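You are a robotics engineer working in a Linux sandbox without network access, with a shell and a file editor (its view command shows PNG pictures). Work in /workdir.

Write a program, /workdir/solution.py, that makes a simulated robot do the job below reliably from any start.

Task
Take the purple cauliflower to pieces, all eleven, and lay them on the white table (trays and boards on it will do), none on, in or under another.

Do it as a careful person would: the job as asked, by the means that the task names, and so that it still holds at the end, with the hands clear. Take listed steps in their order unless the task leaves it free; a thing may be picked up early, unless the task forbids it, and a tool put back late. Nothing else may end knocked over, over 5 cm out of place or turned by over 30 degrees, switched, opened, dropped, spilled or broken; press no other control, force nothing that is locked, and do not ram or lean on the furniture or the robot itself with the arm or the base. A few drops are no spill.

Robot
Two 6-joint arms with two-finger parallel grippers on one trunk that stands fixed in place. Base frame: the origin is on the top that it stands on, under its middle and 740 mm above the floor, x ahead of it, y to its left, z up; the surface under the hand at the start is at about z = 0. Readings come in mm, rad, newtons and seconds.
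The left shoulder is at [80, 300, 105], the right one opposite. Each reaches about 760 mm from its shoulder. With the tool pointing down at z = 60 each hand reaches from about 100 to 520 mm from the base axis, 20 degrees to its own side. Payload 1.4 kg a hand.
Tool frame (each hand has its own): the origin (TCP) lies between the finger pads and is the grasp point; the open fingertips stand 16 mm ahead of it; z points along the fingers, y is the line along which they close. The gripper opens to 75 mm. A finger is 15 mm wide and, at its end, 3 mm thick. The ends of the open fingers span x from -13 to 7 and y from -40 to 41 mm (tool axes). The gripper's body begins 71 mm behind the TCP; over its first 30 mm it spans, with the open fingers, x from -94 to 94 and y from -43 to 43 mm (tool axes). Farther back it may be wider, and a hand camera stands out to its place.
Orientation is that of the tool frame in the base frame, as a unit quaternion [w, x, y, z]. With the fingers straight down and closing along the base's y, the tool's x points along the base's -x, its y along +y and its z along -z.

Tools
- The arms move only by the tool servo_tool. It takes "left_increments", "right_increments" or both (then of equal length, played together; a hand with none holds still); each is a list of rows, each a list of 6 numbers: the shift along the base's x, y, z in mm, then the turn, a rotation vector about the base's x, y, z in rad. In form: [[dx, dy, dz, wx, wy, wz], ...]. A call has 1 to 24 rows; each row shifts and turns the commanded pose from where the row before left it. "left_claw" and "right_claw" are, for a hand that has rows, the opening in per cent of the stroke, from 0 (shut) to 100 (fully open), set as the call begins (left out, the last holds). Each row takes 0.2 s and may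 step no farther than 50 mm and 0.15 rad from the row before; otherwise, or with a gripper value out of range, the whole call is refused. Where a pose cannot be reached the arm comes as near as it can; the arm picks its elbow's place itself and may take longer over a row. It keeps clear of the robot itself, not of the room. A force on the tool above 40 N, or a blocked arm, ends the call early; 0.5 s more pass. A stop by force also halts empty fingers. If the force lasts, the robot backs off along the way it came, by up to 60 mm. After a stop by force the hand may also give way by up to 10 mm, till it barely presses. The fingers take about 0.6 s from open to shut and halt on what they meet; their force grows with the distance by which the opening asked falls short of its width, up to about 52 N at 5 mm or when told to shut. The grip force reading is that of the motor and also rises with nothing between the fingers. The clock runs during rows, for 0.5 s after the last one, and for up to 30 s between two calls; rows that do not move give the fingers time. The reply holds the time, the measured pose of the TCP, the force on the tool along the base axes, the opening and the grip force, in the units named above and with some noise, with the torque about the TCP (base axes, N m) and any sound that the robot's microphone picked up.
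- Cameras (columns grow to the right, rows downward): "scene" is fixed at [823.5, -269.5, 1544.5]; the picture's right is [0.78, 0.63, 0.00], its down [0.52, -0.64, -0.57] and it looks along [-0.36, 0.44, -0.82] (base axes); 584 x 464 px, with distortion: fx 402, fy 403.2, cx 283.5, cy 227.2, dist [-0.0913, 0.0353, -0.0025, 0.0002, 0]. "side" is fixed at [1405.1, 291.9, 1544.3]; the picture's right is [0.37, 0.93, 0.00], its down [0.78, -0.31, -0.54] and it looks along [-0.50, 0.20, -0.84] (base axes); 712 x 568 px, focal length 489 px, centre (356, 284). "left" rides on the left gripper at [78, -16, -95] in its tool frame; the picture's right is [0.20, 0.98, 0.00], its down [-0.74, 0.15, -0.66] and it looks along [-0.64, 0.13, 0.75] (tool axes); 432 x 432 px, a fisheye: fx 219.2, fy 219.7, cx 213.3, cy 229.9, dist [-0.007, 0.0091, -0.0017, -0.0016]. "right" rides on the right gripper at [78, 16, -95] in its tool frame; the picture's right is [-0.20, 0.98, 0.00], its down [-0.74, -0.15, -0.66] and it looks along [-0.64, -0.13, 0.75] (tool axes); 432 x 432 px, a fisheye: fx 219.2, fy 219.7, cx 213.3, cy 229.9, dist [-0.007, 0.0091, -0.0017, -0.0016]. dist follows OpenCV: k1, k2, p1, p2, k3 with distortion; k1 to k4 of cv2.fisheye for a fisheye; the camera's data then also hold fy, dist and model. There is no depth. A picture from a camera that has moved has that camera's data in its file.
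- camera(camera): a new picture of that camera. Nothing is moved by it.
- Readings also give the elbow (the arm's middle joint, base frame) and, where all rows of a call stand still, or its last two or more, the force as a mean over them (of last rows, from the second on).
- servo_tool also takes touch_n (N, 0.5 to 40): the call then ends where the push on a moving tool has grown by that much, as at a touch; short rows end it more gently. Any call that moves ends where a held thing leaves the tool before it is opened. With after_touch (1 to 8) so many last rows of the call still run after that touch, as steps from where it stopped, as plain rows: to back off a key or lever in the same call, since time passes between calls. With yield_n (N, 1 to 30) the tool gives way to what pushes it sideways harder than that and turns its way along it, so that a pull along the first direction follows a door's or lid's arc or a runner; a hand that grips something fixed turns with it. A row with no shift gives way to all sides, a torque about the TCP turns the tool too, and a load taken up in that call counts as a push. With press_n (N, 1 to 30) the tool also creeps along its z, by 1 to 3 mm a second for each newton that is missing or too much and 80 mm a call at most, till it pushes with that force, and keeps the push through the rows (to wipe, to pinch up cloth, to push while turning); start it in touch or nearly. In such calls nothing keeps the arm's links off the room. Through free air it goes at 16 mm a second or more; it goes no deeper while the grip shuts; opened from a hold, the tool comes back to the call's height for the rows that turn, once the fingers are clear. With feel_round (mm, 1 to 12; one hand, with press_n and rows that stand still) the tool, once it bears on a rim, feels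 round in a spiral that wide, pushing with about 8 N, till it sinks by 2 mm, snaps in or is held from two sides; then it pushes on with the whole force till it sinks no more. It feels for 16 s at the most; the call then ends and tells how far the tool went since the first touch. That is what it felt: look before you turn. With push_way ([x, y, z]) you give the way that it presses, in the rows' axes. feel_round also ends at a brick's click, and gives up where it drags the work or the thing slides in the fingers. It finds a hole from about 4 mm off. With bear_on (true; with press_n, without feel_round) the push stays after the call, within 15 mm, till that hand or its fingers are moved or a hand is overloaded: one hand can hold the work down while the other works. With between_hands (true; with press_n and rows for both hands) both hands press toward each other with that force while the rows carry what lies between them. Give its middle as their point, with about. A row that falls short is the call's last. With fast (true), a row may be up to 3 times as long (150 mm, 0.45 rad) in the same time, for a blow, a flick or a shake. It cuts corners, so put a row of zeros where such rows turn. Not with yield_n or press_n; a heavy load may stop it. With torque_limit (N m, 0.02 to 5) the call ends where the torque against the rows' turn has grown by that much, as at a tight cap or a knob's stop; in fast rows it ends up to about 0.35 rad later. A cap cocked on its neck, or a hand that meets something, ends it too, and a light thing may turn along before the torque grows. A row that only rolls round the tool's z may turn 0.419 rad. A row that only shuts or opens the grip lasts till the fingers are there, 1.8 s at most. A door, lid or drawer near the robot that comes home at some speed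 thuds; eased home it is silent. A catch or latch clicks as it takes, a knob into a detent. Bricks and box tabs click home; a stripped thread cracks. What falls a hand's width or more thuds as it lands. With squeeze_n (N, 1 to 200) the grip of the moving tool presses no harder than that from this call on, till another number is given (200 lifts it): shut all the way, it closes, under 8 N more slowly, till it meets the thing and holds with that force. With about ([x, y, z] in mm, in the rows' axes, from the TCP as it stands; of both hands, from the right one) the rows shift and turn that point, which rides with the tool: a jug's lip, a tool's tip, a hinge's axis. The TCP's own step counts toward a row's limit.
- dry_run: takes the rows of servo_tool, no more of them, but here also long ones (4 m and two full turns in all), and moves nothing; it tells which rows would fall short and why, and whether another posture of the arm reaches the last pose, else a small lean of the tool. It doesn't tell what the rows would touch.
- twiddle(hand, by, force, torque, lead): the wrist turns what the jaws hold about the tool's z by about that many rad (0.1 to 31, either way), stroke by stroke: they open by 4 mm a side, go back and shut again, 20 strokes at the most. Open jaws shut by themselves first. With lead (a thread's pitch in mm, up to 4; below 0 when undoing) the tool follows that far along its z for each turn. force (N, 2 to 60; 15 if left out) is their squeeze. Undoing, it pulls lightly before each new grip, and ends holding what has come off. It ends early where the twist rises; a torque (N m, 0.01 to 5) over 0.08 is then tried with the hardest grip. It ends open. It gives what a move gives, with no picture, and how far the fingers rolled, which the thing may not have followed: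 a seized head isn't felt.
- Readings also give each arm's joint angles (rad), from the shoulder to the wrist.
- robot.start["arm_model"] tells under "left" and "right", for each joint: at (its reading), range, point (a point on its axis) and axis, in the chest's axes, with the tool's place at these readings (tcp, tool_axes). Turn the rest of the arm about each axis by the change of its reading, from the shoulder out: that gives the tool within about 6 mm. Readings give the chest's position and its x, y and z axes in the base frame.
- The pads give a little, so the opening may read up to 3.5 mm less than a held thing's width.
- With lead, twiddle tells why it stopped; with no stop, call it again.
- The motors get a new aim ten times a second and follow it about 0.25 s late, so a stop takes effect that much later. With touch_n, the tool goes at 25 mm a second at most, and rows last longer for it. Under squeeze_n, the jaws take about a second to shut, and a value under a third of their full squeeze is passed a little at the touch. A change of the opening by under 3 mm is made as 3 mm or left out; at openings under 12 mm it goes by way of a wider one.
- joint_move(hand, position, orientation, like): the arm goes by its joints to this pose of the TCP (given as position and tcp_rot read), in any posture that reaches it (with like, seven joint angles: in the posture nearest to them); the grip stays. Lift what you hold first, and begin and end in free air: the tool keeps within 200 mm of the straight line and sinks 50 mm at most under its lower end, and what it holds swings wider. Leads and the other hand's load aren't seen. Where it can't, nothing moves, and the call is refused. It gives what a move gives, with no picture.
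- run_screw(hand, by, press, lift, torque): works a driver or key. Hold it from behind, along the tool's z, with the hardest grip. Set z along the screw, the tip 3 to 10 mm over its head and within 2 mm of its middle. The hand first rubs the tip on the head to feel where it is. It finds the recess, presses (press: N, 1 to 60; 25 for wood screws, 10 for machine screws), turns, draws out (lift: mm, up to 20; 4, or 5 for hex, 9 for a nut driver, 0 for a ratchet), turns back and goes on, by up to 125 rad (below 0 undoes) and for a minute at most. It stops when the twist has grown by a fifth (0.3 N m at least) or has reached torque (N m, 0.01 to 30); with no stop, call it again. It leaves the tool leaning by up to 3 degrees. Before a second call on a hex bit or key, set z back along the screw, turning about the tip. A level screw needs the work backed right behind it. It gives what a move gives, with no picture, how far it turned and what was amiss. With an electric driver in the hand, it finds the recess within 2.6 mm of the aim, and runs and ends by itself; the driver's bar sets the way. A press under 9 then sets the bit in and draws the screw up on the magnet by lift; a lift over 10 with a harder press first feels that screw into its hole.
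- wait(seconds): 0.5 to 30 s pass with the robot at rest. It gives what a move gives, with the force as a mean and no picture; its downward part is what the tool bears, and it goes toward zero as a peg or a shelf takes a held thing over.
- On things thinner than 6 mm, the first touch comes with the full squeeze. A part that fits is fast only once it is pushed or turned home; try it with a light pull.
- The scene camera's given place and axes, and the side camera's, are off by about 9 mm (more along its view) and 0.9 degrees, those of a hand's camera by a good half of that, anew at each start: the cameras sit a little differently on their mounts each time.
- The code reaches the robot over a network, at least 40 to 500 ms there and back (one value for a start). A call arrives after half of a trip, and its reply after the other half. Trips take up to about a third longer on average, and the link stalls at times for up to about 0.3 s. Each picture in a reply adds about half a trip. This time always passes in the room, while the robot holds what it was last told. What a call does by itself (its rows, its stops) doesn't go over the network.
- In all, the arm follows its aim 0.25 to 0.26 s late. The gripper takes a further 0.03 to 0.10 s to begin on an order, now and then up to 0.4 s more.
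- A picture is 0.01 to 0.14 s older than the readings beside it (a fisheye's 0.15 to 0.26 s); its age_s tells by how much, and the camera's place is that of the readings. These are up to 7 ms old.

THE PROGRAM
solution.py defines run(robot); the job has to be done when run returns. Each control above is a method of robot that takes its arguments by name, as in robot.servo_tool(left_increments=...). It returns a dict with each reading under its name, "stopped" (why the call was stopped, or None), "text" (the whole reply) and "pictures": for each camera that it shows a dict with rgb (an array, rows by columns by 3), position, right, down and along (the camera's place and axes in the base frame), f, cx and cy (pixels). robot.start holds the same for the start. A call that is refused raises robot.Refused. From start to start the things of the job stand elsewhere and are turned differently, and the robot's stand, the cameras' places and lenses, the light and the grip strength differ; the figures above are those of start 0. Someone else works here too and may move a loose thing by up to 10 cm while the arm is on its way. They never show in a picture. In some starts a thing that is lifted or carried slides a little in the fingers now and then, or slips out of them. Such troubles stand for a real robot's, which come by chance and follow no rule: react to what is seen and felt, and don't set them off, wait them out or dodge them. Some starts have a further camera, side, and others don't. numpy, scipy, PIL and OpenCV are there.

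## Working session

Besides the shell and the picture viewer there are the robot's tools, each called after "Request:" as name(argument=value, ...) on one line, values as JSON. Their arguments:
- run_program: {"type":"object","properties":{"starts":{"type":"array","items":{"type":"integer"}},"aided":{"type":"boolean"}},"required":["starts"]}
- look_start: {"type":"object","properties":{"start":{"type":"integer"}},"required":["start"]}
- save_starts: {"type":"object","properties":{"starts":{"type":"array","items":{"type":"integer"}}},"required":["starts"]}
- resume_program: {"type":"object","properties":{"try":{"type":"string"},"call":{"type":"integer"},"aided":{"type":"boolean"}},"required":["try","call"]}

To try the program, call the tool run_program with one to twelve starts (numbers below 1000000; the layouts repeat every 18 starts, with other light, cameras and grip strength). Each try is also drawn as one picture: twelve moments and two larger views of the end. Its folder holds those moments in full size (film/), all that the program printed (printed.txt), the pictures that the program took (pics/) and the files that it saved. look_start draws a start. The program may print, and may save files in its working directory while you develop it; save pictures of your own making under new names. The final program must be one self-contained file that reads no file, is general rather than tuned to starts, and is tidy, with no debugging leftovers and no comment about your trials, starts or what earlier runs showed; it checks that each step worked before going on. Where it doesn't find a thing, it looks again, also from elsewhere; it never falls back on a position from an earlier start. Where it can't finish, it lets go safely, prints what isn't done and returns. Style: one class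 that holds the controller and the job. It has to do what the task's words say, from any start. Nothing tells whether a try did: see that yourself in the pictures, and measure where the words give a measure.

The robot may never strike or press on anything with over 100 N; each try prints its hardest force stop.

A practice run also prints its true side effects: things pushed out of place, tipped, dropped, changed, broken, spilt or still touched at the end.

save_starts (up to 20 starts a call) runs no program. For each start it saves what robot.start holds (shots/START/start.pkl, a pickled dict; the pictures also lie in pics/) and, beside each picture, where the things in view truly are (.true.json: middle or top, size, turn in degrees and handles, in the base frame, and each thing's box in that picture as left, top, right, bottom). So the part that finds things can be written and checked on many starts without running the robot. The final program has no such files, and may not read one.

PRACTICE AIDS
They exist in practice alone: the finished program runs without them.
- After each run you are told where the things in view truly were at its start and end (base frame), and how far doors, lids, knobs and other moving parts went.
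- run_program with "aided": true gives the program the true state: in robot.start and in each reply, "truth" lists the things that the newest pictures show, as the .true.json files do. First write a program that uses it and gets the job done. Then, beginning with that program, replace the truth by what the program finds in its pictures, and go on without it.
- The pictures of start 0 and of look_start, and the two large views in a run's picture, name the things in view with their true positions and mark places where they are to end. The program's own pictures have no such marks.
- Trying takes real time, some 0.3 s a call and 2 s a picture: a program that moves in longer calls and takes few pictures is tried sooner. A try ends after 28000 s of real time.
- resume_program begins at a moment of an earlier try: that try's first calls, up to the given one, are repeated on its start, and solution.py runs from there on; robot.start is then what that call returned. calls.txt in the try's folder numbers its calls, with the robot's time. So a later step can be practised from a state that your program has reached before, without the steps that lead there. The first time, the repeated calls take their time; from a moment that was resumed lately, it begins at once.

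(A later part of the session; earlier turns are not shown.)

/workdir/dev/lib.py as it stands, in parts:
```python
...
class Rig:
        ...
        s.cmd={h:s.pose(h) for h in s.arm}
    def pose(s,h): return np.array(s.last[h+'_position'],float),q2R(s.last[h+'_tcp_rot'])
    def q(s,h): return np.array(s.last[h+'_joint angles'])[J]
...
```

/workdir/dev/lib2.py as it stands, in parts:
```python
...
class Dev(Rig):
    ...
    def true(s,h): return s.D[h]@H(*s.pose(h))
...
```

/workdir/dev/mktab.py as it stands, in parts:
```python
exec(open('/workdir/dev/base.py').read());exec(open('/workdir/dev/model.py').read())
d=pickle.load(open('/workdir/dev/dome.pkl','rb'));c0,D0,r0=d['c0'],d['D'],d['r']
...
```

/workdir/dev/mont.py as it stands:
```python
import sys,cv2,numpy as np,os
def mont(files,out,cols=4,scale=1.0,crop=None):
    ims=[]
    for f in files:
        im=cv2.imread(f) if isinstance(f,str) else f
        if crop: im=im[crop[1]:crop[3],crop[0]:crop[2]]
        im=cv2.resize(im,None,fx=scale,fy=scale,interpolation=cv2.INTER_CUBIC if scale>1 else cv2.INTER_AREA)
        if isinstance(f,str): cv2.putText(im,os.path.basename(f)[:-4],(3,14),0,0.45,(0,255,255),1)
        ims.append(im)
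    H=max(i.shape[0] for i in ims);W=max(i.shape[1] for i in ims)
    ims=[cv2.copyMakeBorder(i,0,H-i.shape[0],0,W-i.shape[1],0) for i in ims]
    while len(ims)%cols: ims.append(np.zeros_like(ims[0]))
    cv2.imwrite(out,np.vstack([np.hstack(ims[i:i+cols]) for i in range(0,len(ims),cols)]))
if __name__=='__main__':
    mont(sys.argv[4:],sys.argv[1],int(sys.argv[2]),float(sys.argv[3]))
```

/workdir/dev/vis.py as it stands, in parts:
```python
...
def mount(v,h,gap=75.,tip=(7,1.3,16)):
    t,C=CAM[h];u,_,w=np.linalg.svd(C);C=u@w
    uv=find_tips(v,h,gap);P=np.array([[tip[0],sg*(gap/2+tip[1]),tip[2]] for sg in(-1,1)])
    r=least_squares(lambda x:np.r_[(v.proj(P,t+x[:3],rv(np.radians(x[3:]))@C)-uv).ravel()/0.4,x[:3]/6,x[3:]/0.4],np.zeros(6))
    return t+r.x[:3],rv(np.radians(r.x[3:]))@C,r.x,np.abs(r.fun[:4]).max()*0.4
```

View /workdir/tmp/m.png

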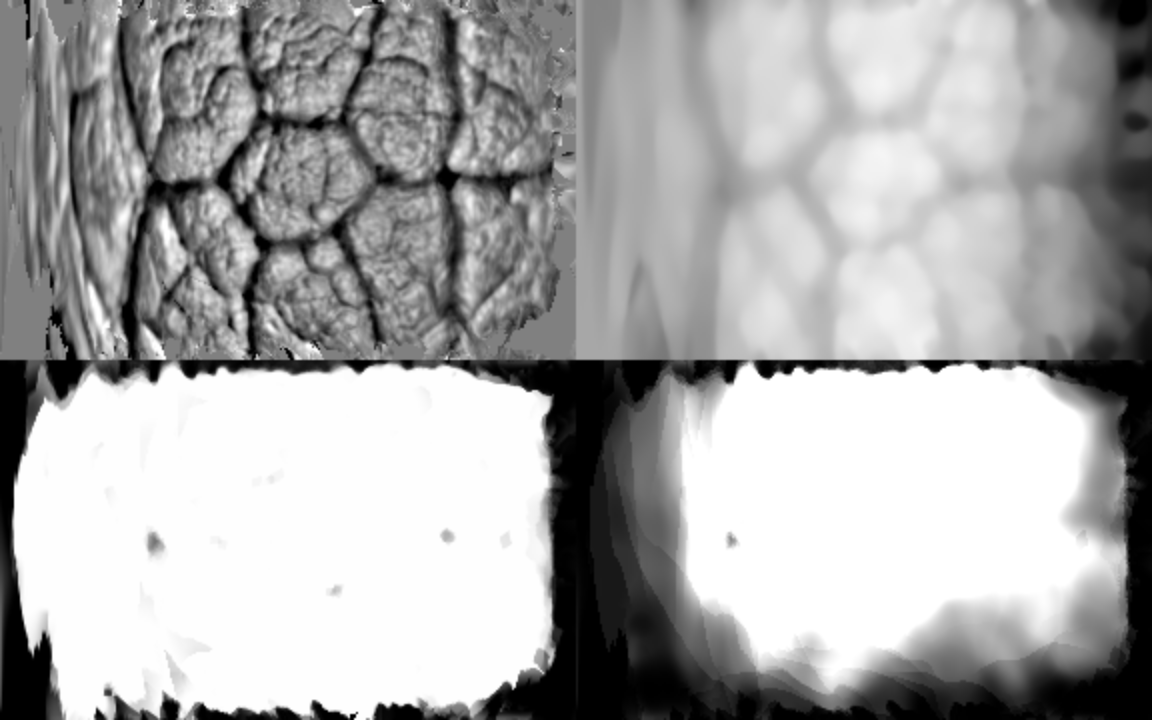

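```bash
cd /workdir; cat > dev/mktab2.py <<'E'
import pickle,numpy as np,cv2
from scipy import ndimage as ndi
d=pickle.load(open('/workdir/dev/tab.pkl','rb'));R,S,PU,W=d['R'],d['S'],d['PU'],d['W']
TH=np.arange(0.25,144,0.5)[None]
def down(a,k): return a.reshape(a.shape[0]//k,k,a.shape[1]//k,k).mean((1,3))
pu=ndi.binary_fill_holes(down(PU,3)>0.5);pu[:,-3:]=False
lab,n=ndi.label(ndi.binary_opening(pu));pu=lab==np.bincount(lab[lab>0]).argmax()
w=(W>1e-3)*1.0;s=down(S*w,3)/(down(w,3)+1e-6)
sh=np.clip(np.round((s+0.55)/0.1),0,9).astype(int)
rows=[''.join(str(v) if p else '.' for v,p in zip(a,b)) for a,b in zip(sh,pu)]
cap=np.interp(TH,[0,128,134,140,144],[99,99,68,58,50]);flo=np.interp(TH,[0,128,140,144],[60,60,52,46])
Rr=np.clip(R,flo,cap)
r=cv2.resize(cv2.GaussianBlur(np.pad(Rr,((3,3),(3,3)),mode='edge'),(0,0),1.0),None,fx=1,fy=1)[3::6,3::6]
r=ndi.map_coordinates(cv2.GaussianBlur(Rr,(0,0),1.0,borderType=cv2.BORDER_REPLICATE),np.meshgrid(np.arange(31)*6-0.5,np.arange(49)*6-0.5,indexing='ij'),order=1,mode='nearest')
r[:,0]=r[:,0].mean()
rr=[''.join('%02d'%round(v) for v in a) for a in r]
open('/workdir/src/tables.py','w').write('''# The cauliflower's dome by direction from its heart. Columns run from the tip (0 degrees) to the stem (144 degrees),
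# rows from the upright cut face to the one that it lies on.
# Its radius in mm, two digits for every 3 degrees:
RADIUS = """
%s
"""
# Its shade from dark (0) to light (9), a digit for every 1.5 degrees; a dot where it is not purple:
SHADE = """
%s
"""
'''%('\n'.join(rr),'\n'.join(rows)))
E
python3 dev/mktab2.py; sed -n '1,12p;36,50p' src/tables.py
cat > src/head.py <<'E'
"""Takes the purple cauliflower to pieces and lays them apart on the table."""
from types import SimpleNamespace

import cv2
import numpy as np
from scipy import ndimage
from scipy.optimize import least_squares
from scipy.spatial import ConvexHull
from scipy.spatial.transform import Rotation

E
cat > src/geom.py <<'E'


# ---------------------------------------------------------------- geometry

X, Y, Z = np.eye(3)
inv = np.linalg.inv
norm = np.linalg.norm


def unit(v):
    v = np.asarray(v, float)
    return v / (norm(v, axis=-1, keepdims=True) + 1e-12)


def rot(vector):
    return Rotation.from_rotvec(vector).as_matrix()


def rotvec(matrix):
    return Rotation.from_matrix(matrix[:3, :3]).as_rotvec()


def pose(position=(0, 0, 0), axes=np.eye(3)):
    T = np.eye(4)
    T[:3, :3], T[:3, 3] = axes, position
    return T


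def frame(z, y):
    """Axes with the given z, and y as near to the given one as can be."""
    z = unit(z)
    y = unit(np.asarray(y, float) - z * np.dot(y, z))
    return np.column_stack([np.cross(y, z), y, z])


def square(axes):
    u, _, v = np.linalg.svd(np.asarray(axes, float))
    return u @ v


def apply(T, points):
    return np.asarray(points, float) @ T[:3, :3].T + T[:3, 3]


def about(point, turn):
    """The motion that turns round a point by a rotation vector."""
    R = rot(turn)
    return pose(point - R @ point, R)


def between(A, B, share):
    turn = rotvec(B[:3, :3] @ A[:3, :3].T)
    return pose(A[:3, 3] + share * (B[:3, 3] - A[:3, 3]), rot(share * turn) @ A[:3, :3])


def apart(A, B):
    """Distance and angle between two poses."""
    return norm(A[:3, 3] - B[:3, 3]), norm(rotvec(B[:3, :3] @ A[:3, :3].T))
E
cat > src/shape.py <<'E'


# ---------------------------------------------------------------- the cauliflower's shape
# Its frame: x from the stem to the tip along the edge where the two cut faces meet, z up the upright cut face, and the
# florets on the side of -y. Each floret is a cone from the heart, cut off at its root.

HEART = np.array([10.0, 0, 0])
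ROOT = 35.5
CORNERS = dict(
    tip=(0, 45), AB=(31, 90), BD=(61.3, 90), DG=(95.2, 90), GI=(112.2, 90), Is=(142, 90),
    AC=(30.7, 0), CF=(63.4, 0), FH=(95.2, 0), HJ=(114.5, 0), Js=(142, 0), IJ=(141, 46.6),
    ABC=(37.5, 45), BCE=(55.5, 44.1), BDE=(65.2, 60.6), CEF=(64.9, 28.8), DEG=(85.9, 59.1), EFH=(84.5, 32.5),
    EGH=(95.1, 46.5), GHIJ=(111.6, 45.8))
OUTLINES = dict(
    A='tip AB ABC AC', B='AB BD BDE BCE ABC', C='AC CF CEF BCE ABC', D='BD DG DEG BDE', E='BCE BDE DEG EGH EFH CEF',
    F='CF FH EFH CEF', G='DG GI GHIJ EGH DEG', H='FH HJ GHIJ EGH EFH', I='GI Is IJ GHIJ', J='HJ Js IJ GHIJ')
FLORETS = ''.join(OUTLINES)
CORE = 'K'


def direction(polar, round_x):
    a, b = np.radians(polar), np.radians(round_x)
    return np.stack([np.cos(a), -np.sin(a) * np.cos(b), np.sin(a) * np.sin(b)], -1)


def corner(name):
    return direction(*CORNERS[name])


def convex(points):
    """A convex body by its outermost points in evenly spread directions."""
    i = np.arange(150) + 0.5
    ways = direction(np.degrees(np.arccos(1 - i / 75)), i * 137.508)
    points = points[np.unique((points @ ways.T).argmax(0))]
    return SimpleNamespace(points=points, planes=ConvexHull(points).equations, middle=points.mean(0))


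def build_shape():
    radius = np.array([[int(row[i:i + 2]) for i in range(0, len(row), 2)] for row in RADIUS.split()], float)
    shade = np.array([[-1 if c == '.' else int(c) for c in row] for row in SHADE.split()])
    rows, columns = np.indices((shade.shape[0] + 1, shade.shape[1] + 1))
    radius = ndimage.map_coordinates(radius, [rows / 2, columns / 2], order=3, mode='nearest')
    ways = direction(columns * 1.5, 90 - rows * 1.5)
    nodes = HEART + ways * radius[..., None]
    smooth = ways * ndimage.gaussian_filter(radius, 1.2)[..., None]
    normals = unit(np.cross(np.gradient(smooth, axis=1), np.gradient(smooth, axis=0)))
    normals *= np.sign((normals * ways).sum(-1, keepdims=True))
    index = rows * rows.shape[1] + columns
    quads = np.stack([index[:-1, :-1], index[:-1, 1:], index[1:, 1:], index[1:, :-1]], -1).reshape(-1, 4)
    nodes = nodes.reshape(-1, 3)
    cells, normals = nodes[quads].mean(1), unit(normals.reshape(-1, 3)[quads].mean(1))
    depth, axis, roots = [], {}, {}
    for name, outline in OUTLINES.items():
        ring = np.array([corner(c) for c in outline.split()])
        walls = unit(np.cross(ring, np.roll(ring, 1, 0)))
        depth.append((unit(cells - HEART) @ walls.T * np.sign(walls @ ring.mean(0))).min(1))
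        axis[name] = unit(np.average(unit(cells - HEART), 0, (depth[-1] > 0) * norm(cells[:, 1:], axis=1)))
        roots[name] = HEART + ring * (ROOT / (ring @ axis[name]))[:, None]
    owner = np.array(list(FLORETS))[np.argmax(depth, 0)]
    bodies = {name: convex(np.vstack([cells[(owner == name) & (np.max(depth, 0) > 0)], roots[name]]))
              for name in FLORETS}
    stem = np.vstack([-46 * X + 23 * direction(np.full(5, 90), np.linspace(0, 90, 5)), -46 * X])
    bodies[CORE] = convex(np.vstack([stem, *roots.values()]))
    purple = shade.ravel() >= 0
    return SimpleNamespace(nodes=nodes, quads=quads[purple], cells=cells[purple], normals=normals[purple],
                           shade=0.1 * shade.ravel()[purple], owner=owner[purple], axis=axis, bodies=bodies)


SHAPE = build_shape()


def distance_to(body, points):
    """How far points lie outside a convex body; below 0 inside."""
    return (points @ body.planes[:, :3].T + body.planes[:, 3]).max(-1)


def hidden_by(body, points, eye):
    """Which points have the body between them and the eye."""
    at_point = points @ body.planes[:, :3].T + body.planes[:, 3] + 1.0
    at_eye = body.planes[:, :3] @ eye + body.planes[:, 3] + 1.0
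    share = at_point / (at_point - at_eye + 1e-9)
    enter = np.where(at_point > at_eye, share, 0).max(1)
    leave = np.where(at_point > at_eye, 1, share).min(1)
    return enter < leave
E
cat > src/vision.py <<'E'


# ---------------------------------------------------------------- pictures

def make_view(picture):
    rgb = np.asarray(picture['rgb']).astype(np.float32)
    soft = cv2.GaussianBlur(rgb, (0, 0), 0.7)
    red, green, blue = soft[..., 0], soft[..., 1], soft[..., 2]
    purple = (np.minimum(red, blue) - green) / (np.maximum(red, blue) + 15)
    mask = cv2.morphologyEx((purple > 0.11).astype(np.uint8), cv2.MORPH_OPEN, np.ones((2, 2)))
    return SimpleNamespace(
        grey=rgb.mean(2), soft=soft, purple=purple, mask=cv2.morphologyEx(mask, cv2.MORPH_CLOSE, np.ones((7, 7))),
        dark=((soft.max(2) < 0.42 * np.percentile(soft, 85)) & (purple < 0.11)).astype(np.float32),
        focal=np.array([picture['f'], picture.get('fy', picture['f'])]), centre=np.array([picture['cx'], picture['cy']]),
        fisheye=picture.get('model') == 'fisheye', dist=np.array(picture.get('dist', np.zeros(5)), float),
        pose=pose(picture['position'], square(np.column_stack([picture['right'], picture['down'], picture['along']]))))


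def project(view, points):
    """Pixels of points that are given in the camera's frame."""
    k = view.dist
    if view.fisheye:
        off = np.hypot(points[..., 0], points[..., 1]) + 1e-9
        angle = np.arctan2(off, points[..., 2])
        a = np.minimum(angle ** 2, 2.0)
        flat = points[..., :2] * (angle * (1 + a * (k[0] + a * (k[1] + a * (k[2] + a * k[3])))) / off)[..., None]
    else:
        x, y = points[..., 0] / points[..., 2], points[..., 1] / points[..., 2]
        r = np.minimum(x * x + y * y, 2.0)
        gain = 1 + r * (k[0] + r * (k[1] + r * k[4]))
        flat = np.stack([x * gain + 2 * k[2] * x * y + k[3] * (r + 2 * x * x),
                         y * gain + 2 * k[3] * x * y + k[2] * (r + 2 * y * y)], -1)
    return flat * view.focal + view.centre


def rays(view, pixels):
    """Directions, in the camera's frame, in which pixels are seen."""
    want = flat = (np.asarray(pixels, float) - view.centre) / view.focal
    for _ in range(8):
        size = norm(flat, axis=-1, keepdims=True) + 1e-9
        way = np.concatenate([flat * np.sin(size) / size, np.cos(size)] if view.fisheye else [flat, size * 0 + 1], -1)
        flat = flat + want - (project(view, way) - view.centre) / view.focal
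    return unit(way)


def sample(image, pixels):
    pixels = np.asarray(pixels, float)
    return ndimage.map_coordinates(image, [pixels[..., 1], pixels[..., 0]], order=1, mode='nearest')


def within(view, pixels, margin=3):
    return ((pixels > margin) & (pixels < np.array(view.grey.shape[::-1]) - 1 - margin)).all(-1)


def contrast(image, mask, scale):
    """The detail of a picture at one scale inside a mask, evened out in strength."""
    def blur(values, sigma):
        return cv2.GaussianBlur(values * mask, (0, 0), sigma) / (cv2.GaussianBlur(mask, (0, 0), sigma) + 1e-4)
    detail = blur(image, 0.3 * scale) - blur(image, 1.2 * scale)
    return detail / (np.sqrt(blur(detail ** 2, 2 * scale)) + 0.03)


def render(view, T, parts):
    """Draws the purple of the parts of a head at T in the camera's frame: its mask, its shade and the cells seen."""
    eye = inv(T)[:3, 3]
    facing = (unit(eye - SHAPE.cells) * SHAPE.normals).sum(1)
    seen = np.flatnonzero(np.isin(SHAPE.owner, list(parts)) & (facing > -0.1))
    for name in parts:
        hidden = hidden_by(SHAPE.bodies[name], SHAPE.cells[seen] + 2 * SHAPE.normals[seen], eye)
        seen = seen[~hidden | (SHAPE.owner[seen] == name)]
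    seen = seen[np.argsort(-norm(SHAPE.cells[seen] - eye, axis=1))]
    corners = np.round(16 * project(view, apply(T, SHAPE.nodes))).astype(np.int32)[SHAPE.quads[seen]]
    shade = np.zeros_like(view.grey)
    for quad, value in zip(corners, 1 + SHAPE.shade[seen]):
        cv2.fillConvexPoly(shade, quad, value, cv2.LINE_4, 4)
    return (shade > 0).astype(np.float32), shade, seen, facing[seen]


def outline_matches(view, T, mask, seen, reach):
    """Points on the drawn outline, its outward direction there, and the pixels where the real outline lies."""
    points = SHAPE.nodes[np.unique(SHAPE.quads[seen])]
    pixels = project(view, apply(T, points))
    soft = cv2.GaussianBlur(cv2.morphologyEx(mask, cv2.MORPH_CLOSE, np.ones((7, 7))), (0, 0), 2.0)
    level = sample(soft, pixels)
    rim = np.flatnonzero((level < 0.68) & within(view, pixels))
    rim = rim[np.argsort(level[rim])]
    rim = rim[np.unique(pixels[rim] // 5, axis=0, return_index=True)[1]]
    points, pixels = points[rim], pixels[rim]
    out = -unit(np.stack([sample(slope, pixels) for slope in np.gradient(soft)[::-1]], -1))
    steps = np.arange(-reach - 2, reach + 2.1, 0.5)
    line = pixels[:, None] + out[:, None] * steps[:, None]
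    inside = sample(cv2.GaussianBlur(view.mask.astype(np.float32), (0, 0), 1.0), line)
    drop = inside[:, :-8] - inside[:, 8:] - 0.2 * np.abs(steps[4:-4]) / reach
    best = drop.argmax(1)
    found = line[np.arange(len(line)), best + 4]
    good = (drop.max(1) > 0.55) & (sample(view.dark, found + 3 * out) < 0.5) & within(view, found)
    return points[good], out[good], found[good], len(points)


def track(view, T, parts, slack=(10.0, 0.08), reaches=(24, 12, 6, 4)):
    """Fits the head's pose in the camera's frame, from T, to the outline and the shading of its purple.

    Returns the pose, how well the shading agrees (up to 1), and how many cells of the dome told it."""
    start, light, agreement, used = T, np.log(view.grey + 10), 0.0, 0
    middle = np.mean([SHAPE.bodies[name].middle for name in parts], 0)
    trust = np.repeat(1 / np.array(slack), 3)

    def pixels_and_slopes(points):
        there = apply(T, points)
        pixels = project(view, there)
        slopes = np.stack([project(view, there + 0.1 * way) - pixels for way in (X, Y, Z)], -1) * 10
        return pixels, np.concatenate([slopes, np.cross((there - apply(T, middle))[:, None], slopes)], -1)

    for reach in reaches:
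        mask, shade, seen, facing = render(view, T, parts)
        if len(seen) < 40:
            return start, 0.0, 0
        edge, out, found, _ = outline_matches(view, T, mask, seen, reach)
        scale = 2.0 + 0.45 * reach
        real = contrast(light, view.mask.astype(np.float32), scale)
        real_y, real_x = np.gradient(real)
        cells = SHAPE.cells[seen[facing > 0.3]]
        pixels = project(view, apply(T, cells))
        drawn = sample(contrast(shade, mask, scale), pixels)
        weight = np.minimum(1, norm(cells[:, 1:], axis=1) / 70) * facing[facing > 0.3] * (0.8 if reach < 20 else 0.1)
        for _ in range(8):
            pixels, slopes = pixels_and_slopes(edge)
            miss = ((found - pixels) * out).sum(1)
            w = 0.5 / (1 + (miss / (1 + 0.25 * reach)) ** 2) ** 0.5
            rows, rests = [(slopes * out[..., None]).sum(1) * w[:, None]], [miss * w]
            pixels, slopes = pixels_and_slopes(cells)
            w = weight * (sample(view.mask.astype(np.float32), pixels) > 0.99) * within(view, pixels)
            value = sample(real, pixels)
            gain = np.clip((w * value) @ drawn / ((w * drawn) @ drawn + 1e-9), 0.5, 1)
            agreement = (w * value) @ drawn / np.sqrt(((w * value) @ value) * ((w * drawn) @ drawn) + 1e-9)
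            used = int((w > 0).sum())
            steep = slopes[:, 0] * sample(real_x, pixels)[:, None] + slopes[:, 1] * sample(real_y, pixels)[:, None]
            rows += [steep * w[:, None], np.diag(trust)]
            back = np.r_[apply(start, middle) - apply(T, middle), rotvec(start[:3, :3] @ T[:3, :3].T)]
            rests += [1.5 * (gain * drawn - value) * w, back * trust]
            step = np.linalg.lstsq(np.vstack(rows), np.concatenate(rests), rcond=None)[0]
            T = pose(step[:3]) @ about(apply(T, middle), step[3:]) @ T
    return T, float(agreement), used
E
cat > dev/load.py <<'E'
import pickle,time,sys,json,glob,os
for _f in('head','tables','geom','shape','vision'): exec(open('/workdir/src/%s.py'%_f).read())
sys.path.insert(0,'/workdir/dev')
from mont import mont
np.set_printoptions(suppress=True,precision=1,linewidth=200)
def overlay(view,T,parts,size=130,zoom=2,text=''):
    mask=render(view,T,parts)[0];im=view.soft.astype(np.uint8)[...,::-1].copy()
    c=project(view,apply(T,np.mean([SHAPE.bodies[n].middle for n in parts],0))).astype(int).clip(0,431)
    im=cv2.resize(cv2.copyMakeBorder(im,size,size,size,size,0)[c[1]:c[1]+2*size,c[0]:c[0]+2*size],None,fx=zoom,fy=zoom,interpolation=cv2.INTER_CUBIC)
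    m=cv2.resize(cv2.copyMakeBorder(mask,size,size,size,size,0)[c[1]:c[1]+2*size,c[0]:c[0]+2*size],None,fx=zoom,fy=zoom)
    cv2.drawContours(im,cv2.findContours((m>0.5).astype(np.uint8),cv2.RETR_LIST,cv2.CHAIN_APPROX_NONE)[0],-1,(0,255,0),1)
    cv2.putText(im,text,(3,14),0,0.5,(0,0,255),1);return im
E
cat > tmp/a.py <<'E'
exec(open('/workdir/dev/load.py').read())
print({k:v.round(2).tolist() for k,v in SHAPE.axis.items()})
for k,b in SHAPE.bodies.items(): print(k,len(b.planes),np.c_[(b.points*[1,-1,1]).min(0),(b.points*[1,-1,1]).max(0)].ravel())
d=pickle.load(open('/workdir/dev/dome.pkl','rb'));rng=np.random.default_rng(0);E=[];ims=[];t0=time.time()
for dd,(s,i,use,p,R) in zip(pickle.load(open('/workdir/dev/views_all.pkl','rb')),d['views']):
    if not use: continue
    v=make_view(dict(rgb=dd['rgb'],f=dd['f'][0],fy=dd['f'][1],cx=dd['c'][0],cy=dd['c'][1],model=dd['model'],dist=dd['d'],position=p,right=R[:,0],down=R[:,1],along=R[:,2]))
    T0=inv(v.pose);c=apply(T0,[20,-30,35.]);T=pose(rng.normal(0,6,3))@about(c,rng.normal(0,0.05,3))@T0
    T1,a,n=track(v,T,FLORETS+'K');e=apply(T1,[20,-30,35.])-c;w=np.degrees(rotvec(T1[:3,:3]@T0[:3,:3].T));E.append((norm(e),norm(w),a,n,e@unit(c)))
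    if norm(e)>1.5 or norm(w)>2.5: ims.append(overlay(v,T1,FLORETS+'K',zoom=1,text='%.1f %.1f %.2f %d'%E[-1][:4]))
E=np.array(E);print(np.percentile(E,[0,10,50,90,100],axis=0).round(2).tolist(),(time.time()-t0)/len(E),len(ims))
if ims: mont(ims[:15],'/workdir/tmp/m.png',5)
E
python3 tmp/a.py
```

```text
# The cauliflower's dome by direction from its heart. Columns run from the tip (0 degrees) to the stem (144 degrees),
# rows from the upright cut face to the one that it lies on.
# Its radius in mm, two digits for every 3 degrees:
RADIUS = """
76717071737374767570687275788082818082807879818281818283828585858282817976737975676561595755535151
76717071747474777672707377798283828283817980838584838486868584838384838280747476716865605755535151
76717171747475777774727479808283838484827981858686868686868584838585848482757577767269656057535351
76717171757575777775737680818283848484827982858686868686858483838585848482767577777571696560585651
76717173757576777775747781818283848483827981848585868686868482818484848381767677777472706861585651
76717174767676787875747781818283848382817979838485868686868582828484848381767677767372706860545251
76717275767676787875747780818283838383828078818486878786868482848585858281787677757372706860535251
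76717276767677787876747679808183838384848278798487878786858283858586858381807677757271696761575651
"""
# Its shade from dark (0) to light (9), a digit for every 1.5 degrees; a dot where it is not purple:
SHADE = """
............................5....................................6..............................
...............6...........557......77..................667..7424678656544476...................
..............567.....55...6677..6677797334456667545666677686742456555665436665.5...............
.............55677..34556.555646435565662345764654555667776565236676456754235775555.............
.............45767763456773464655556666633467657566675556756752577565666642258975555466.........
............545867752456753576766567667622454667767645676547643566566776643258977654456555......
........7..55457688424455466877445676886125746676654567666687545676567766532678556556555555.....
.......6776555567994244556775333456888862266688555666666556764467765667765226876565566555555....
......4677555565798424566875245465677776335778846655567556543247777787765432688756556665555.....
......4676555566787424567773356676776787535568756645674466752146543467776433468876756676666.....
......4676556467787424567774466767766766644578447667754677863254544444675433568766766466665.....
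.....54676656567896524556774566766563245533654345456545777753566676665355433586556777556655.....
{'A': [0.94, -0.24, 0.25], 'B': [0.67, -0.28, 0.69], 'C': [0.67, -0.69, 0.26], 'D': [0.22, -0.23, 0.95], 'E': [0.26, -0.68, 0.69], 'F': [0.22, -0.95, 0.24], 'G': [-0.2, -0.37, 0.91], 'H': [-0.2, -0.9, 0.39], 'I': [-0.6, -0.3, 0.74], 'J': [-0.61, -0.72, 0.32]}
A 90 [39.5 86.3 -0.  36.3  0.  37.3]
B 116 [25.7 75.5  0.  45.  16.1 68.7]
C 110 [25.8 73.7 16.2 69.2  0.  43.1]
D 72 [ 4.5 47.7  0.  41.7 29.7 85.6]
E 100 [ 4.8 52.8 16.6 69.4 16.3 70.5]
F 88 [ 4.8 45.5 29.7 86.4  0.  43.2]
G 96 [-20.6  15.4   0.   53.6  25.7  84.1]
H 92 [-21.5  17.4  25.1  80.7   0.   55.5]
I 78 [-35.3  -4.4   0.   45.3  17.4  70.5]
J 76 [-35.4  -4.4  16.4  65.9   0.   48.3]
K 42 [-46.   47.8  -0.   38.8   0.   38.4]
[[0.2, 0.12, 0.02, 656.0, -6.22], [0.47, 0.58, 0.05, 993.4, -0.84], [0.85, 0.97, 0.74, 1586.0, 0.23], [3.51, 8.14, 0.8, 2024.8, 0.98], [12.39, 24.06, 0.84, 2484.0, 11.06]] 0.3124849464319929 17
```

View /workdir/tmp/m.png

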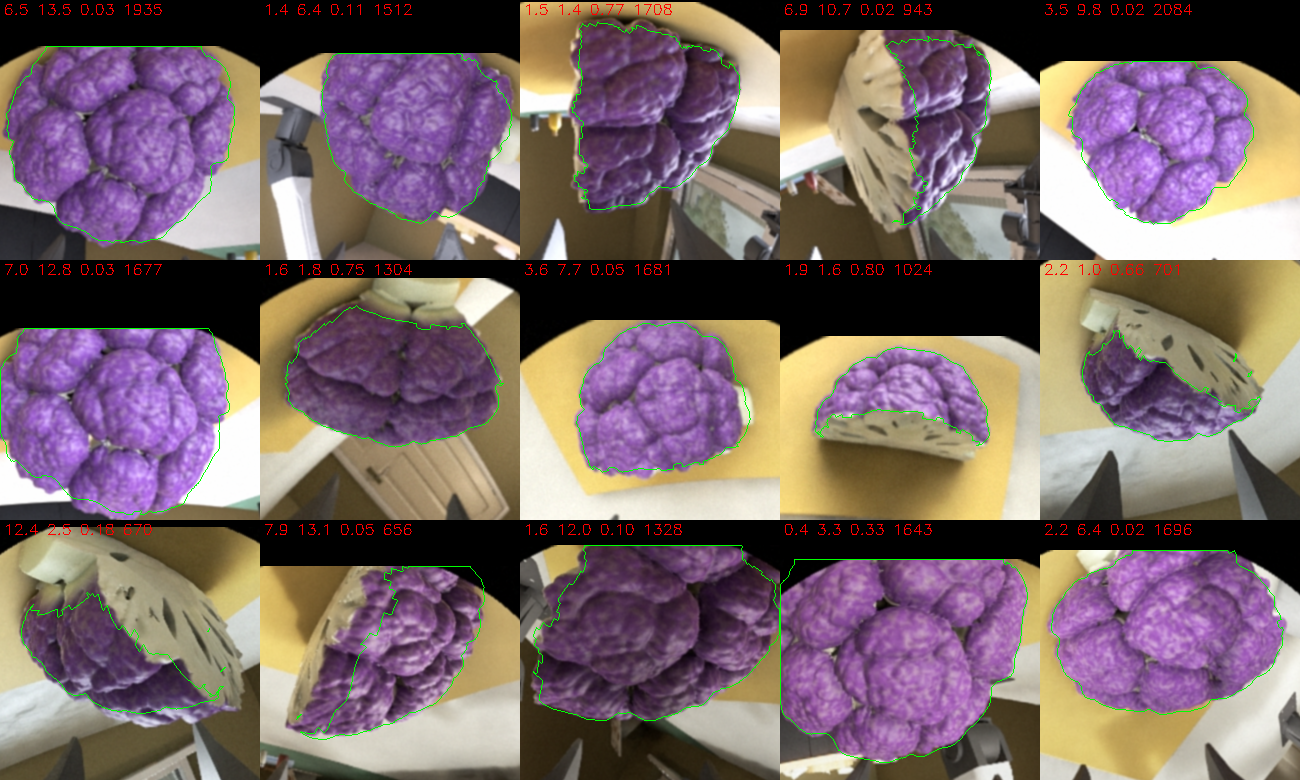

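```bash
cd /workdir; python3 - <<'E'
s=open('src/vision.py').read()
i=s.index('def track(')
s=s[:i]+'''def patch_matches(real, drawn, pixels, reach):
    """Where the patches of the drawn picture round some pixels lie in the real one, and how alike they are."""
    half = 8 + reach // 3
    pad = half + reach
    real, drawn = np.pad(real, pad), np.pad(drawn, pad)
    found, alike = pixels.copy(), np.zeros(len(pixels))
    for i, (x, y) in enumerate(np.round(pixels).astype(int) + pad):
        score = cv2.matchTemplate(real[y - pad:y + pad + 1, x - pad:x + pad + 1],
                                  drawn[y - half:y + half + 1, x - half:x + half + 1], cv2.TM_CCORR_NORMED)
        _, best, _, (u, v) = cv2.minMaxLoc(score)
        if 0 < u < 2 * reach and 0 < v < 2 * reach:
            low, high = score[[v, v - 1], [u - 1, u]], score[[v, v + 1], [u + 1, u]]
            found[i] += np.array([u, v]) - reach + 0.5 * (high - low) / (2 * best - low - high + 1e-9)
            alike[i] = best
    return found, alike


def track(view, T, parts, slack=(10.0, 0.08), reaches=(27, 12, 5, 3)):
    """Fits the head's pose in the camera's frame, from T, to the outline and the shading of its purple.

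    Returns the pose, how well the shading agrees (up to 1), and over how many pixels it does."""
    start, light, real_mask = T, np.log(view.grey + 10), view.mask.astype(np.float32)
    middle = np.mean([SHAPE.bodies[name].middle for name in parts], 0)
    trust = np.repeat(1 / np.array(slack), 3)
    for reach in reaches:
        mask, shade, seen, facing = render(view, T, parts)
        cells = SHAPE.cells[seen[facing > 0.3]]
        pixels = project(view, apply(T, cells))
        pick = np.flatnonzero(within(view, pixels) & (sample(ndimage.minimum_filter(mask, 7), pixels) > 0.5))
        if len(pick) < 20:
            return start, 0.0, 0
        pick = pick[np.unique(pixels[pick] // (9 + reach // 3), axis=0, return_index=True)[1]]
        scale = 2.8 + 0.08 * reach
        real, drawn = contrast(light, real_mask, scale) * real_mask, contrast(shade, mask, scale) * mask
        spots, alike = patch_matches(real, drawn, pixels[pick], reach)
        edge, out, found = outline_matches(view, T, mask, seen, reach)
        points, targets = np.vstack([edge, cells[pick], cells[pick]]), np.vstack([found, spots, spots])
        ways = np.vstack([out, np.repeat(np.eye(2), len(pick), 0)])
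        weight = np.r_[np.full(len(edge), 0.35), np.tile(np.clip(2 * (alike - 0.3), 0, 1), 2)]
        for width in np.geomspace(reach, 0.7 + reach / 20, 12):
            there, pivot = apply(T, points), apply(T, middle)
            now = project(view, there)
            slopes = 10 * np.stack([((project(view, there + 0.1 * way) - now) * ways).sum(1) for way in (X, Y, Z)], 1)
            miss = ((targets - now) * ways).sum(1)
            off = np.r_[miss[:len(edge)], norm(targets - now, axis=1)[len(edge):]]
            w = weight / (1 + (off / width) ** 2) / max(1, width / 3)
            back = np.r_[apply(start, middle) - pivot, rotvec(start[:3, :3] @ T[:3, :3].T)]
            rows = np.vstack([np.c_[slopes, np.cross(there - pivot, slopes)] * w[:, None], np.diag(trust)])
            step = np.linalg.lstsq(rows, np.r_[miss * w, back * trust], rcond=None)[0]
            T = pose(step[:3]) @ about(pivot, step[3:]) @ T
    both = (mask * real_mask) > 0
    agreement = (real * drawn).sum() / (norm(real[both]) * norm(drawn[both]) + 1e-9)
    return T, float(agreement), int(both.sum())
'''
s=s.replace('return points[good], out[good], found[good], len(points)','return points[good], out[good], found[good]')
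open('src/vision.py','w').write(s)
E
python3 tmp/a.py | tail -1
```

```text
[[0.14, 0.11, 0.01, 8418.0, -0.36], [0.47, 0.26, 0.48, 14108.4, 0.22], [0.85, 0.64, 0.59, 23619.0, 0.7], [1.53, 1.2, 0.68, 32874.0, 1.38], [9.25, 9.14, 0.75, 41948.0, 2.68]] 0.3761020219778713 8
```

View /workdir/tmp/m.png

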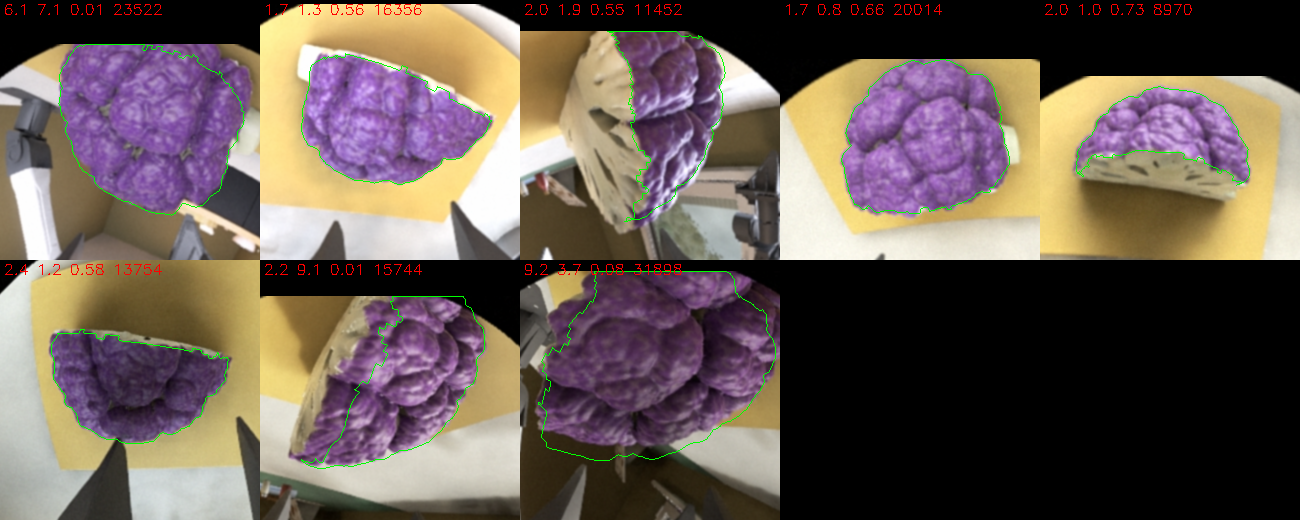

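```bash
cd /workdir; cat > src/find.py <<'E'


def blobs(view, least):
    """The purple patches of a picture, the largest first, each as its pixels."""
    count, labels, stats, _ = cv2.connectedComponentsWithStats(view.mask)
    order = [i for i in np.argsort(-stats[:, cv2.CC_STAT_AREA]) if i and stats[i, cv2.CC_STAT_AREA] >= least]
    return [np.argwhere(labels == i)[:, ::-1].astype(float) for i in order]


def at_height(view, camera, pixels, height):
    """Where the rays through pixels meet a level plane."""
    ways = rays(view, pixels) @ camera[:3, :3].T
    return camera[:3, 3] + ways * ((height - camera[2, 3]) / np.minimum(ways[..., 2:], -0.02))


def recognise(view, camera, blob, parts, rests):
    """Finds the head that makes a purple patch by trying it in each resting pose at every turn round the vertical."""
    real = np.zeros_like(view.grey)
    real[blob[:, 1].astype(int), blob[:, 0].astype(int)] = 1
    tried = []
    for rest in rests:
        for turn in np.radians(np.arange(0, 360, 15)):
            T = pose(axes=rot(turn * Z)) @ rest
            dome = apply(T, SHAPE.cells[np.isin(SHAPE.owner, list(parts))]).mean(0)
            T = pose(at_height(view, camera, blob.mean(0), dome[2]) - dome) @ T
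            for again in (True, False):
                mask = render(view, inv(camera) @ T, parts)[0]
                if again and mask.any():
                    real_at, drawn_at = at_height(view, camera, [blob.mean(0), np.argwhere(mask).mean(0)[::-1]], dome[2])
                    T = pose(real_at - drawn_at) @ T
            tried.append(((mask * real).sum() / np.maximum(mask, real).sum(), T))
    best = (None, 0.0, 0)
    for _, T in sorted(tried, key=lambda item: -item[0])[:12]:
        best = max(best, track(view, inv(camera) @ T, parts, (10, 0.1), (16, 10, 5, 3)), key=lambda fit: fit[1])
        if best[1] > 0.5:
            break
    return best


def fingertip(view, apex, root):
    """The pixel of a dark fingertip's apex before a light ground, near where apex and root of the finger are expected."""
    along = unit(apex - root)
    across = np.array([-along[1], along[0]])
    ahead, aside = np.arange(-45, 30, 0.25), np.arange(-32, 32.1, 0.25)
    strip = sample(cv2.GaussianBlur(view.grey, (0, 0), 0.5), apex + ahead[:, None, None] * along + aside[:, None] * across)
    light, dark, base = np.percentile(strip[-120:], 60), np.percentile(strip[:80], 8), slice(0, 40)
    for _ in range(2):
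        labels, count = ndimage.label(strip < (light + dark) / 2)
        sizes = np.bincount(labels[base].ravel(), minlength=count + 2)
        finger = labels == 1 + sizes[1:].argmax()
        top = np.flatnonzero(finger.any(1)).max(initial=0)
        if not 60 < top < len(ahead) - 24:
            return None
        column = np.nonzero(finger[top - 6:top + 1])[1].mean()
        light = np.median(strip[top + 8:top + 24, max(0, int(column) - 20):int(column) + 20])
        dark, base = np.percentile(strip[top - 60:top][finger[top - 60:top]], 25), slice(top - 60, top - 20)
    return apex + ahead[top] * along + (aside[0] + 0.25 * column) * across


def true_mount(view, mount, gap):
    """Corrects a hand camera's pose in the tool's frame by where the two fingertips show; None if they do not fit."""
    tips = np.array([[7, side * (gap / 2 + 1.3), 16] for side in (-1, 1)])
    expected = [project(view, apply(inv(mount), points)) for points in (tips, tips * [1, 1.12, 1] - 30 * Z)]
    seen = [fingertip(view, apex, root) for apex, root in zip(*expected)]
    if seen[0] is None or seen[1] is None:
        return None

    def shifted(x):
        return pose(mount[:3, 3] + x[:3], rot(np.radians(x[3:])) @ mount[:3, :3])

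    def misses(x):
        return np.r_[(project(view, apply(inv(shifted(x)), tips)) - seen).ravel() / 0.4, x[:3] / 6, x[3:] / 0.4]

    fit = least_squares(misses, np.zeros(6))
    return shifted(fit.x) if np.abs(fit.fun).max() < 3 else None
E
cat > src/arm.py <<'E'


# ---------------------------------------------------------------- the arms

HANDS = ('left', 'right')
JOINTS = [0, 1, 3, 4, 5, 6]
TIP = np.array([2.0, 0, 16])


def make_arm(model, chest):
    axes = unit(np.array(model['axis'])[JOINTS]) @ chest[:3, :3].T
    cross = np.array([np.cross(np.eye(3), axis) for axis in axes])
    return SimpleNamespace(
        home=np.array(model['at'])[JOINTS], limits=np.array(model['range'])[JOINTS].T, axes=axes, cross=cross,
        points=apply(chest, np.array(model['point'])[JOINTS]),
        tool=chest @ pose(model['tcp'], square(np.array(model['tool_axes']).T)))


def forward(arm, angles):
    """The tool's pose, and a point and the direction of each joint's axis."""
    change = (angles - arm.home)[:, None, None]
    turns = np.eye(3) + np.sin(change) * arm.cross + (1 - np.cos(change)) * (arm.cross @ arm.cross)
    R, shift, points, axes = np.eye(3), np.zeros(3), np.empty((6, 3)), np.empty((6, 3))
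    for i, turn in enumerate(turns):
        points[i], axes[i] = R @ arm.points[i] + shift, R @ arm.axes[i]
        R = R @ turn
        shift = points[i] - R @ arm.points[i]
    return pose(shift, R) @ arm.tool, points, axes


def jacobian(T, points, axes):
    return np.vstack([np.cross(axes, T[:3, 3] - points).T, axes.T])


def inverse(arm, goal, angles):
    """Joint angles for a pose of the tool, sought from the given ones; None if there are none."""
    scale = np.repeat([1.0, 200.0], 3)
    for _ in range(40):
        T, points, axes = forward(arm, angles)
        miss = np.r_[goal[:3, 3] - T[:3, 3], rotvec(goal[:3, :3] @ T[:3, :3].T)] * scale
        if norm(miss) < 0.1:
            return angles
        J = jacobian(T, points, axes) * scale[:, None]
        step = np.linalg.solve(J.T @ J + 25 * np.eye(6), J.T @ miss)
        angles = np.clip(angles + step * min(1, 0.4 / np.abs(step).max()), arm.limits[0] + 0.03, arm.limits[1] - 0.03)
    return None


def hand_points(gap, camera):
    """Points on the outside of a gripper, in the tool's frame; the fingers' come first."""
    outline = np.array([(7, 16), (2, 16), (-3, 16), (8, 6), (-12, 6), (9, -5), (-6, -5), (-21, -4), (11, -18), (-10, -20),
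                        (-31, -15), (-40, -25), (11, -32), (-60, -38), (-30, -45), (11, -60), (-95, -54), (-95, -68)], float)
    thick = np.interp(-outline[:, 1], [-16, 8, 42, 70], [3, 5, 28, 15])
    points = [np.c_[outline[:, 0], side * (gap / 2 + share * thick), outline[:, 1]] for side in (-1, 1) for share in (0, 1)]
    points.append([(x, y, z) for x in (-75, -32, 10) for y in (-50, 0, 50) for z in (-82, -65)])
    ring = np.radians(np.arange(0, 360, 45))
    points += [np.c_[36 * np.cos(ring) - 44.5, 36 * np.sin(ring), np.full(8, z)] for z in (-100, -135, -170, -205)]
    points.append([camera * share + (1 - share) * np.array([10, 0, -110]) for share in (0, 0.35, 0.7)])
    points.append([camera + [2 + x, y, z - 5] for x in (-14, 14) for y in (-14, 14) for z in (-14, 14)])
    return np.vstack(points)


def back(T, distance):
    return T @ pose(-distance * Z)
E
sed -i "s/('head','tables','geom','shape','vision')/('head','tables','geom','shape','vision','find','arm')/" dev/load.py
cat >> dev/load.py <<'E'
def start_of(n):
    s=pickle.load(open('/workdir/shots/%d/start.pkl'%n,'rb'));s['truth']=json.load(open('/workdir/shots/%d/pics/000_scene.true.json'%n))['things'];return s
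def tool_of(s,h):
    q=s[h+'_tcp_rot'];return pose(s[h+'_position'],Rotation.from_quat([*q[1:],q[0]]).as_matrix())
def Mtruth(r):
    c=[t for t in r['truth'] if t['name']=='purple cauliflower'][0];return pose(c['centre'],rot(np.radians(c['yaw'])*Z))@pose([0,19.5,-19.5])
E
cat > tmp/a.py <<'E'
exec(open('/workdir/dev/load.py').read())
for n in range(18):
    s=start_of(n);o=[]
    for h in HANDS:
        v=make_view(s['pictures'][h]);m=inv(tool_of(s,h))@v.pose;t=true_mount(v,m,s[h+'_finger_gap'])
        o.append((m[:3,3],None if t is None else t[:3,3]-m[:3,3]))
    c=[t for t in s['truth'] if t['name']=='purple floret'];c=np.mean([t['centre'] for t in c],0);e=[]
    for k in('scene','side'):
        if k in s['pictures']:
            v=make_view(s['pictures'][k]);b=blobs(v,12)
            e.append([(len(x),(at_height(v,v.pose,x.mean(0),55)-c)[:2].round().tolist()) for x in b[:3]])
    print(n,o[0][1],o[1][1],e)
print(o,[k for k in s if 'chest' in k],s['chest axes'])
E
python3 tmp/a.py
```

```text
0 None [ 1.5  2.5 -4.9] [[(632, [17.0, -4.0])], [(589, [4.0, 4.0])]]
1 [-3.9 -3.  -0.5] [ 5.6 -2.1  3.7] [[(28, [38.0, -12.0])], [(34, [11.0, -78.0]), (19, [-839.0, -679.0]), (15, [-901.0, -1210.0])]]
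2 [ 0.7 -2.2 -7.7] [ 4.2 -0.7 -8.1] [[(16, [-917.0, -512.0])], [(1844, [-1.0, 6.0])]]
3 [ 4.5  5.3 -5.8] [-10.3  -1.5   0.7] [[(684, [-24.0, 21.0])], [(387, [5.0, -35.0])]]
4 [-0.6  3.2 -1.4] [  9.7   7.2 -14.8] [[(775, [-9.0, -2.0])], [(1408, [29.0, 9.0])]]
5 [  2.7  -3.6 -10.4] [-2.3  2.2  1.1] [[(588, [25.0, -16.0])], [(89, [-902.0, -145.0])]]
6 [  3.4   4.9 -10. ] [0.4 1.6 2.9] [[(631, [-8.0, 7.0])], [(327, [24.0, -16.0])]]
7 [ 0.8 -4.2 -3.9] [ 2.3  0.9 -2.4] [[(35, [65.0, -38.0])], [(77, [-1072.0, 565.0])]]
8 [-0.6 -0.4  4.3] [ 2.6 -3.7  0.2] [[], [(38, [-948.0, -216.0])]]
9 [ 5.4  1.9 -1.8] [-0.8 -4.1  0.8] [[], [(27, [-12.0, -32.0])]]
10 [ 1.1 -1.4  4.7] [ 6.2 -5.5 -5.6] [[(901, [-6.0, -2.0])], [(55, [2.0, -9.0])]]
11 [ 5.7  0.8 -8.7] [-0.8 -2.5  4.1] [[(610, [3.0, 8.0])], [(2245, [6.0, -12.0])]]
12 [ 1.6  3.7 -3.3] [ 8.5 -0.7 -3.8] [[(497, [20.0, 16.0])], [(73, [-148.0, -930.0]), (19, [-251.0, -964.0])]]
13 [ 4.6 -4.6  1.2] [ 2.  -2.8  1.7] [[(859, [33.0, -20.0])], [(968, [23.0, -31.0])]]
14 [ 8.6 -0.1 -2.9] [ 0.1 -4.6 -4. ] [[(587, [2.0, 26.0])], [(279, [12.0, -42.0])]]
15 [ 1.5  5.  -6.4] [ 7.6  6.9 -2.7] [[(847, [4.0, -24.0])], [(17, [-9.0, -61.0]), (14, [-1095.0, -1191.0])]]
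16 [-6.9  0.7 -0.9] [ 1.1  4.3 -3.3] [[(672, [30.0, -1.0])], [(1228, [23.0, -54.0])]]
17 None [ 3.4 -4.   0.7] [[(90, [-32.0, 2.0])], [(1226, [20.0, 12.0])]]
[(array([ 77.7, -16.7, -94.1]), None), (array([ 78.4,  16.6, -94.6]), array([ 3.4, -4. ,  0.7]))] ['chest position', 'chest axes'] [[1.0, 0.0, 0.0], [0.0, 1.0, 0.0], [0.0, 0.0, 1.0]]
```

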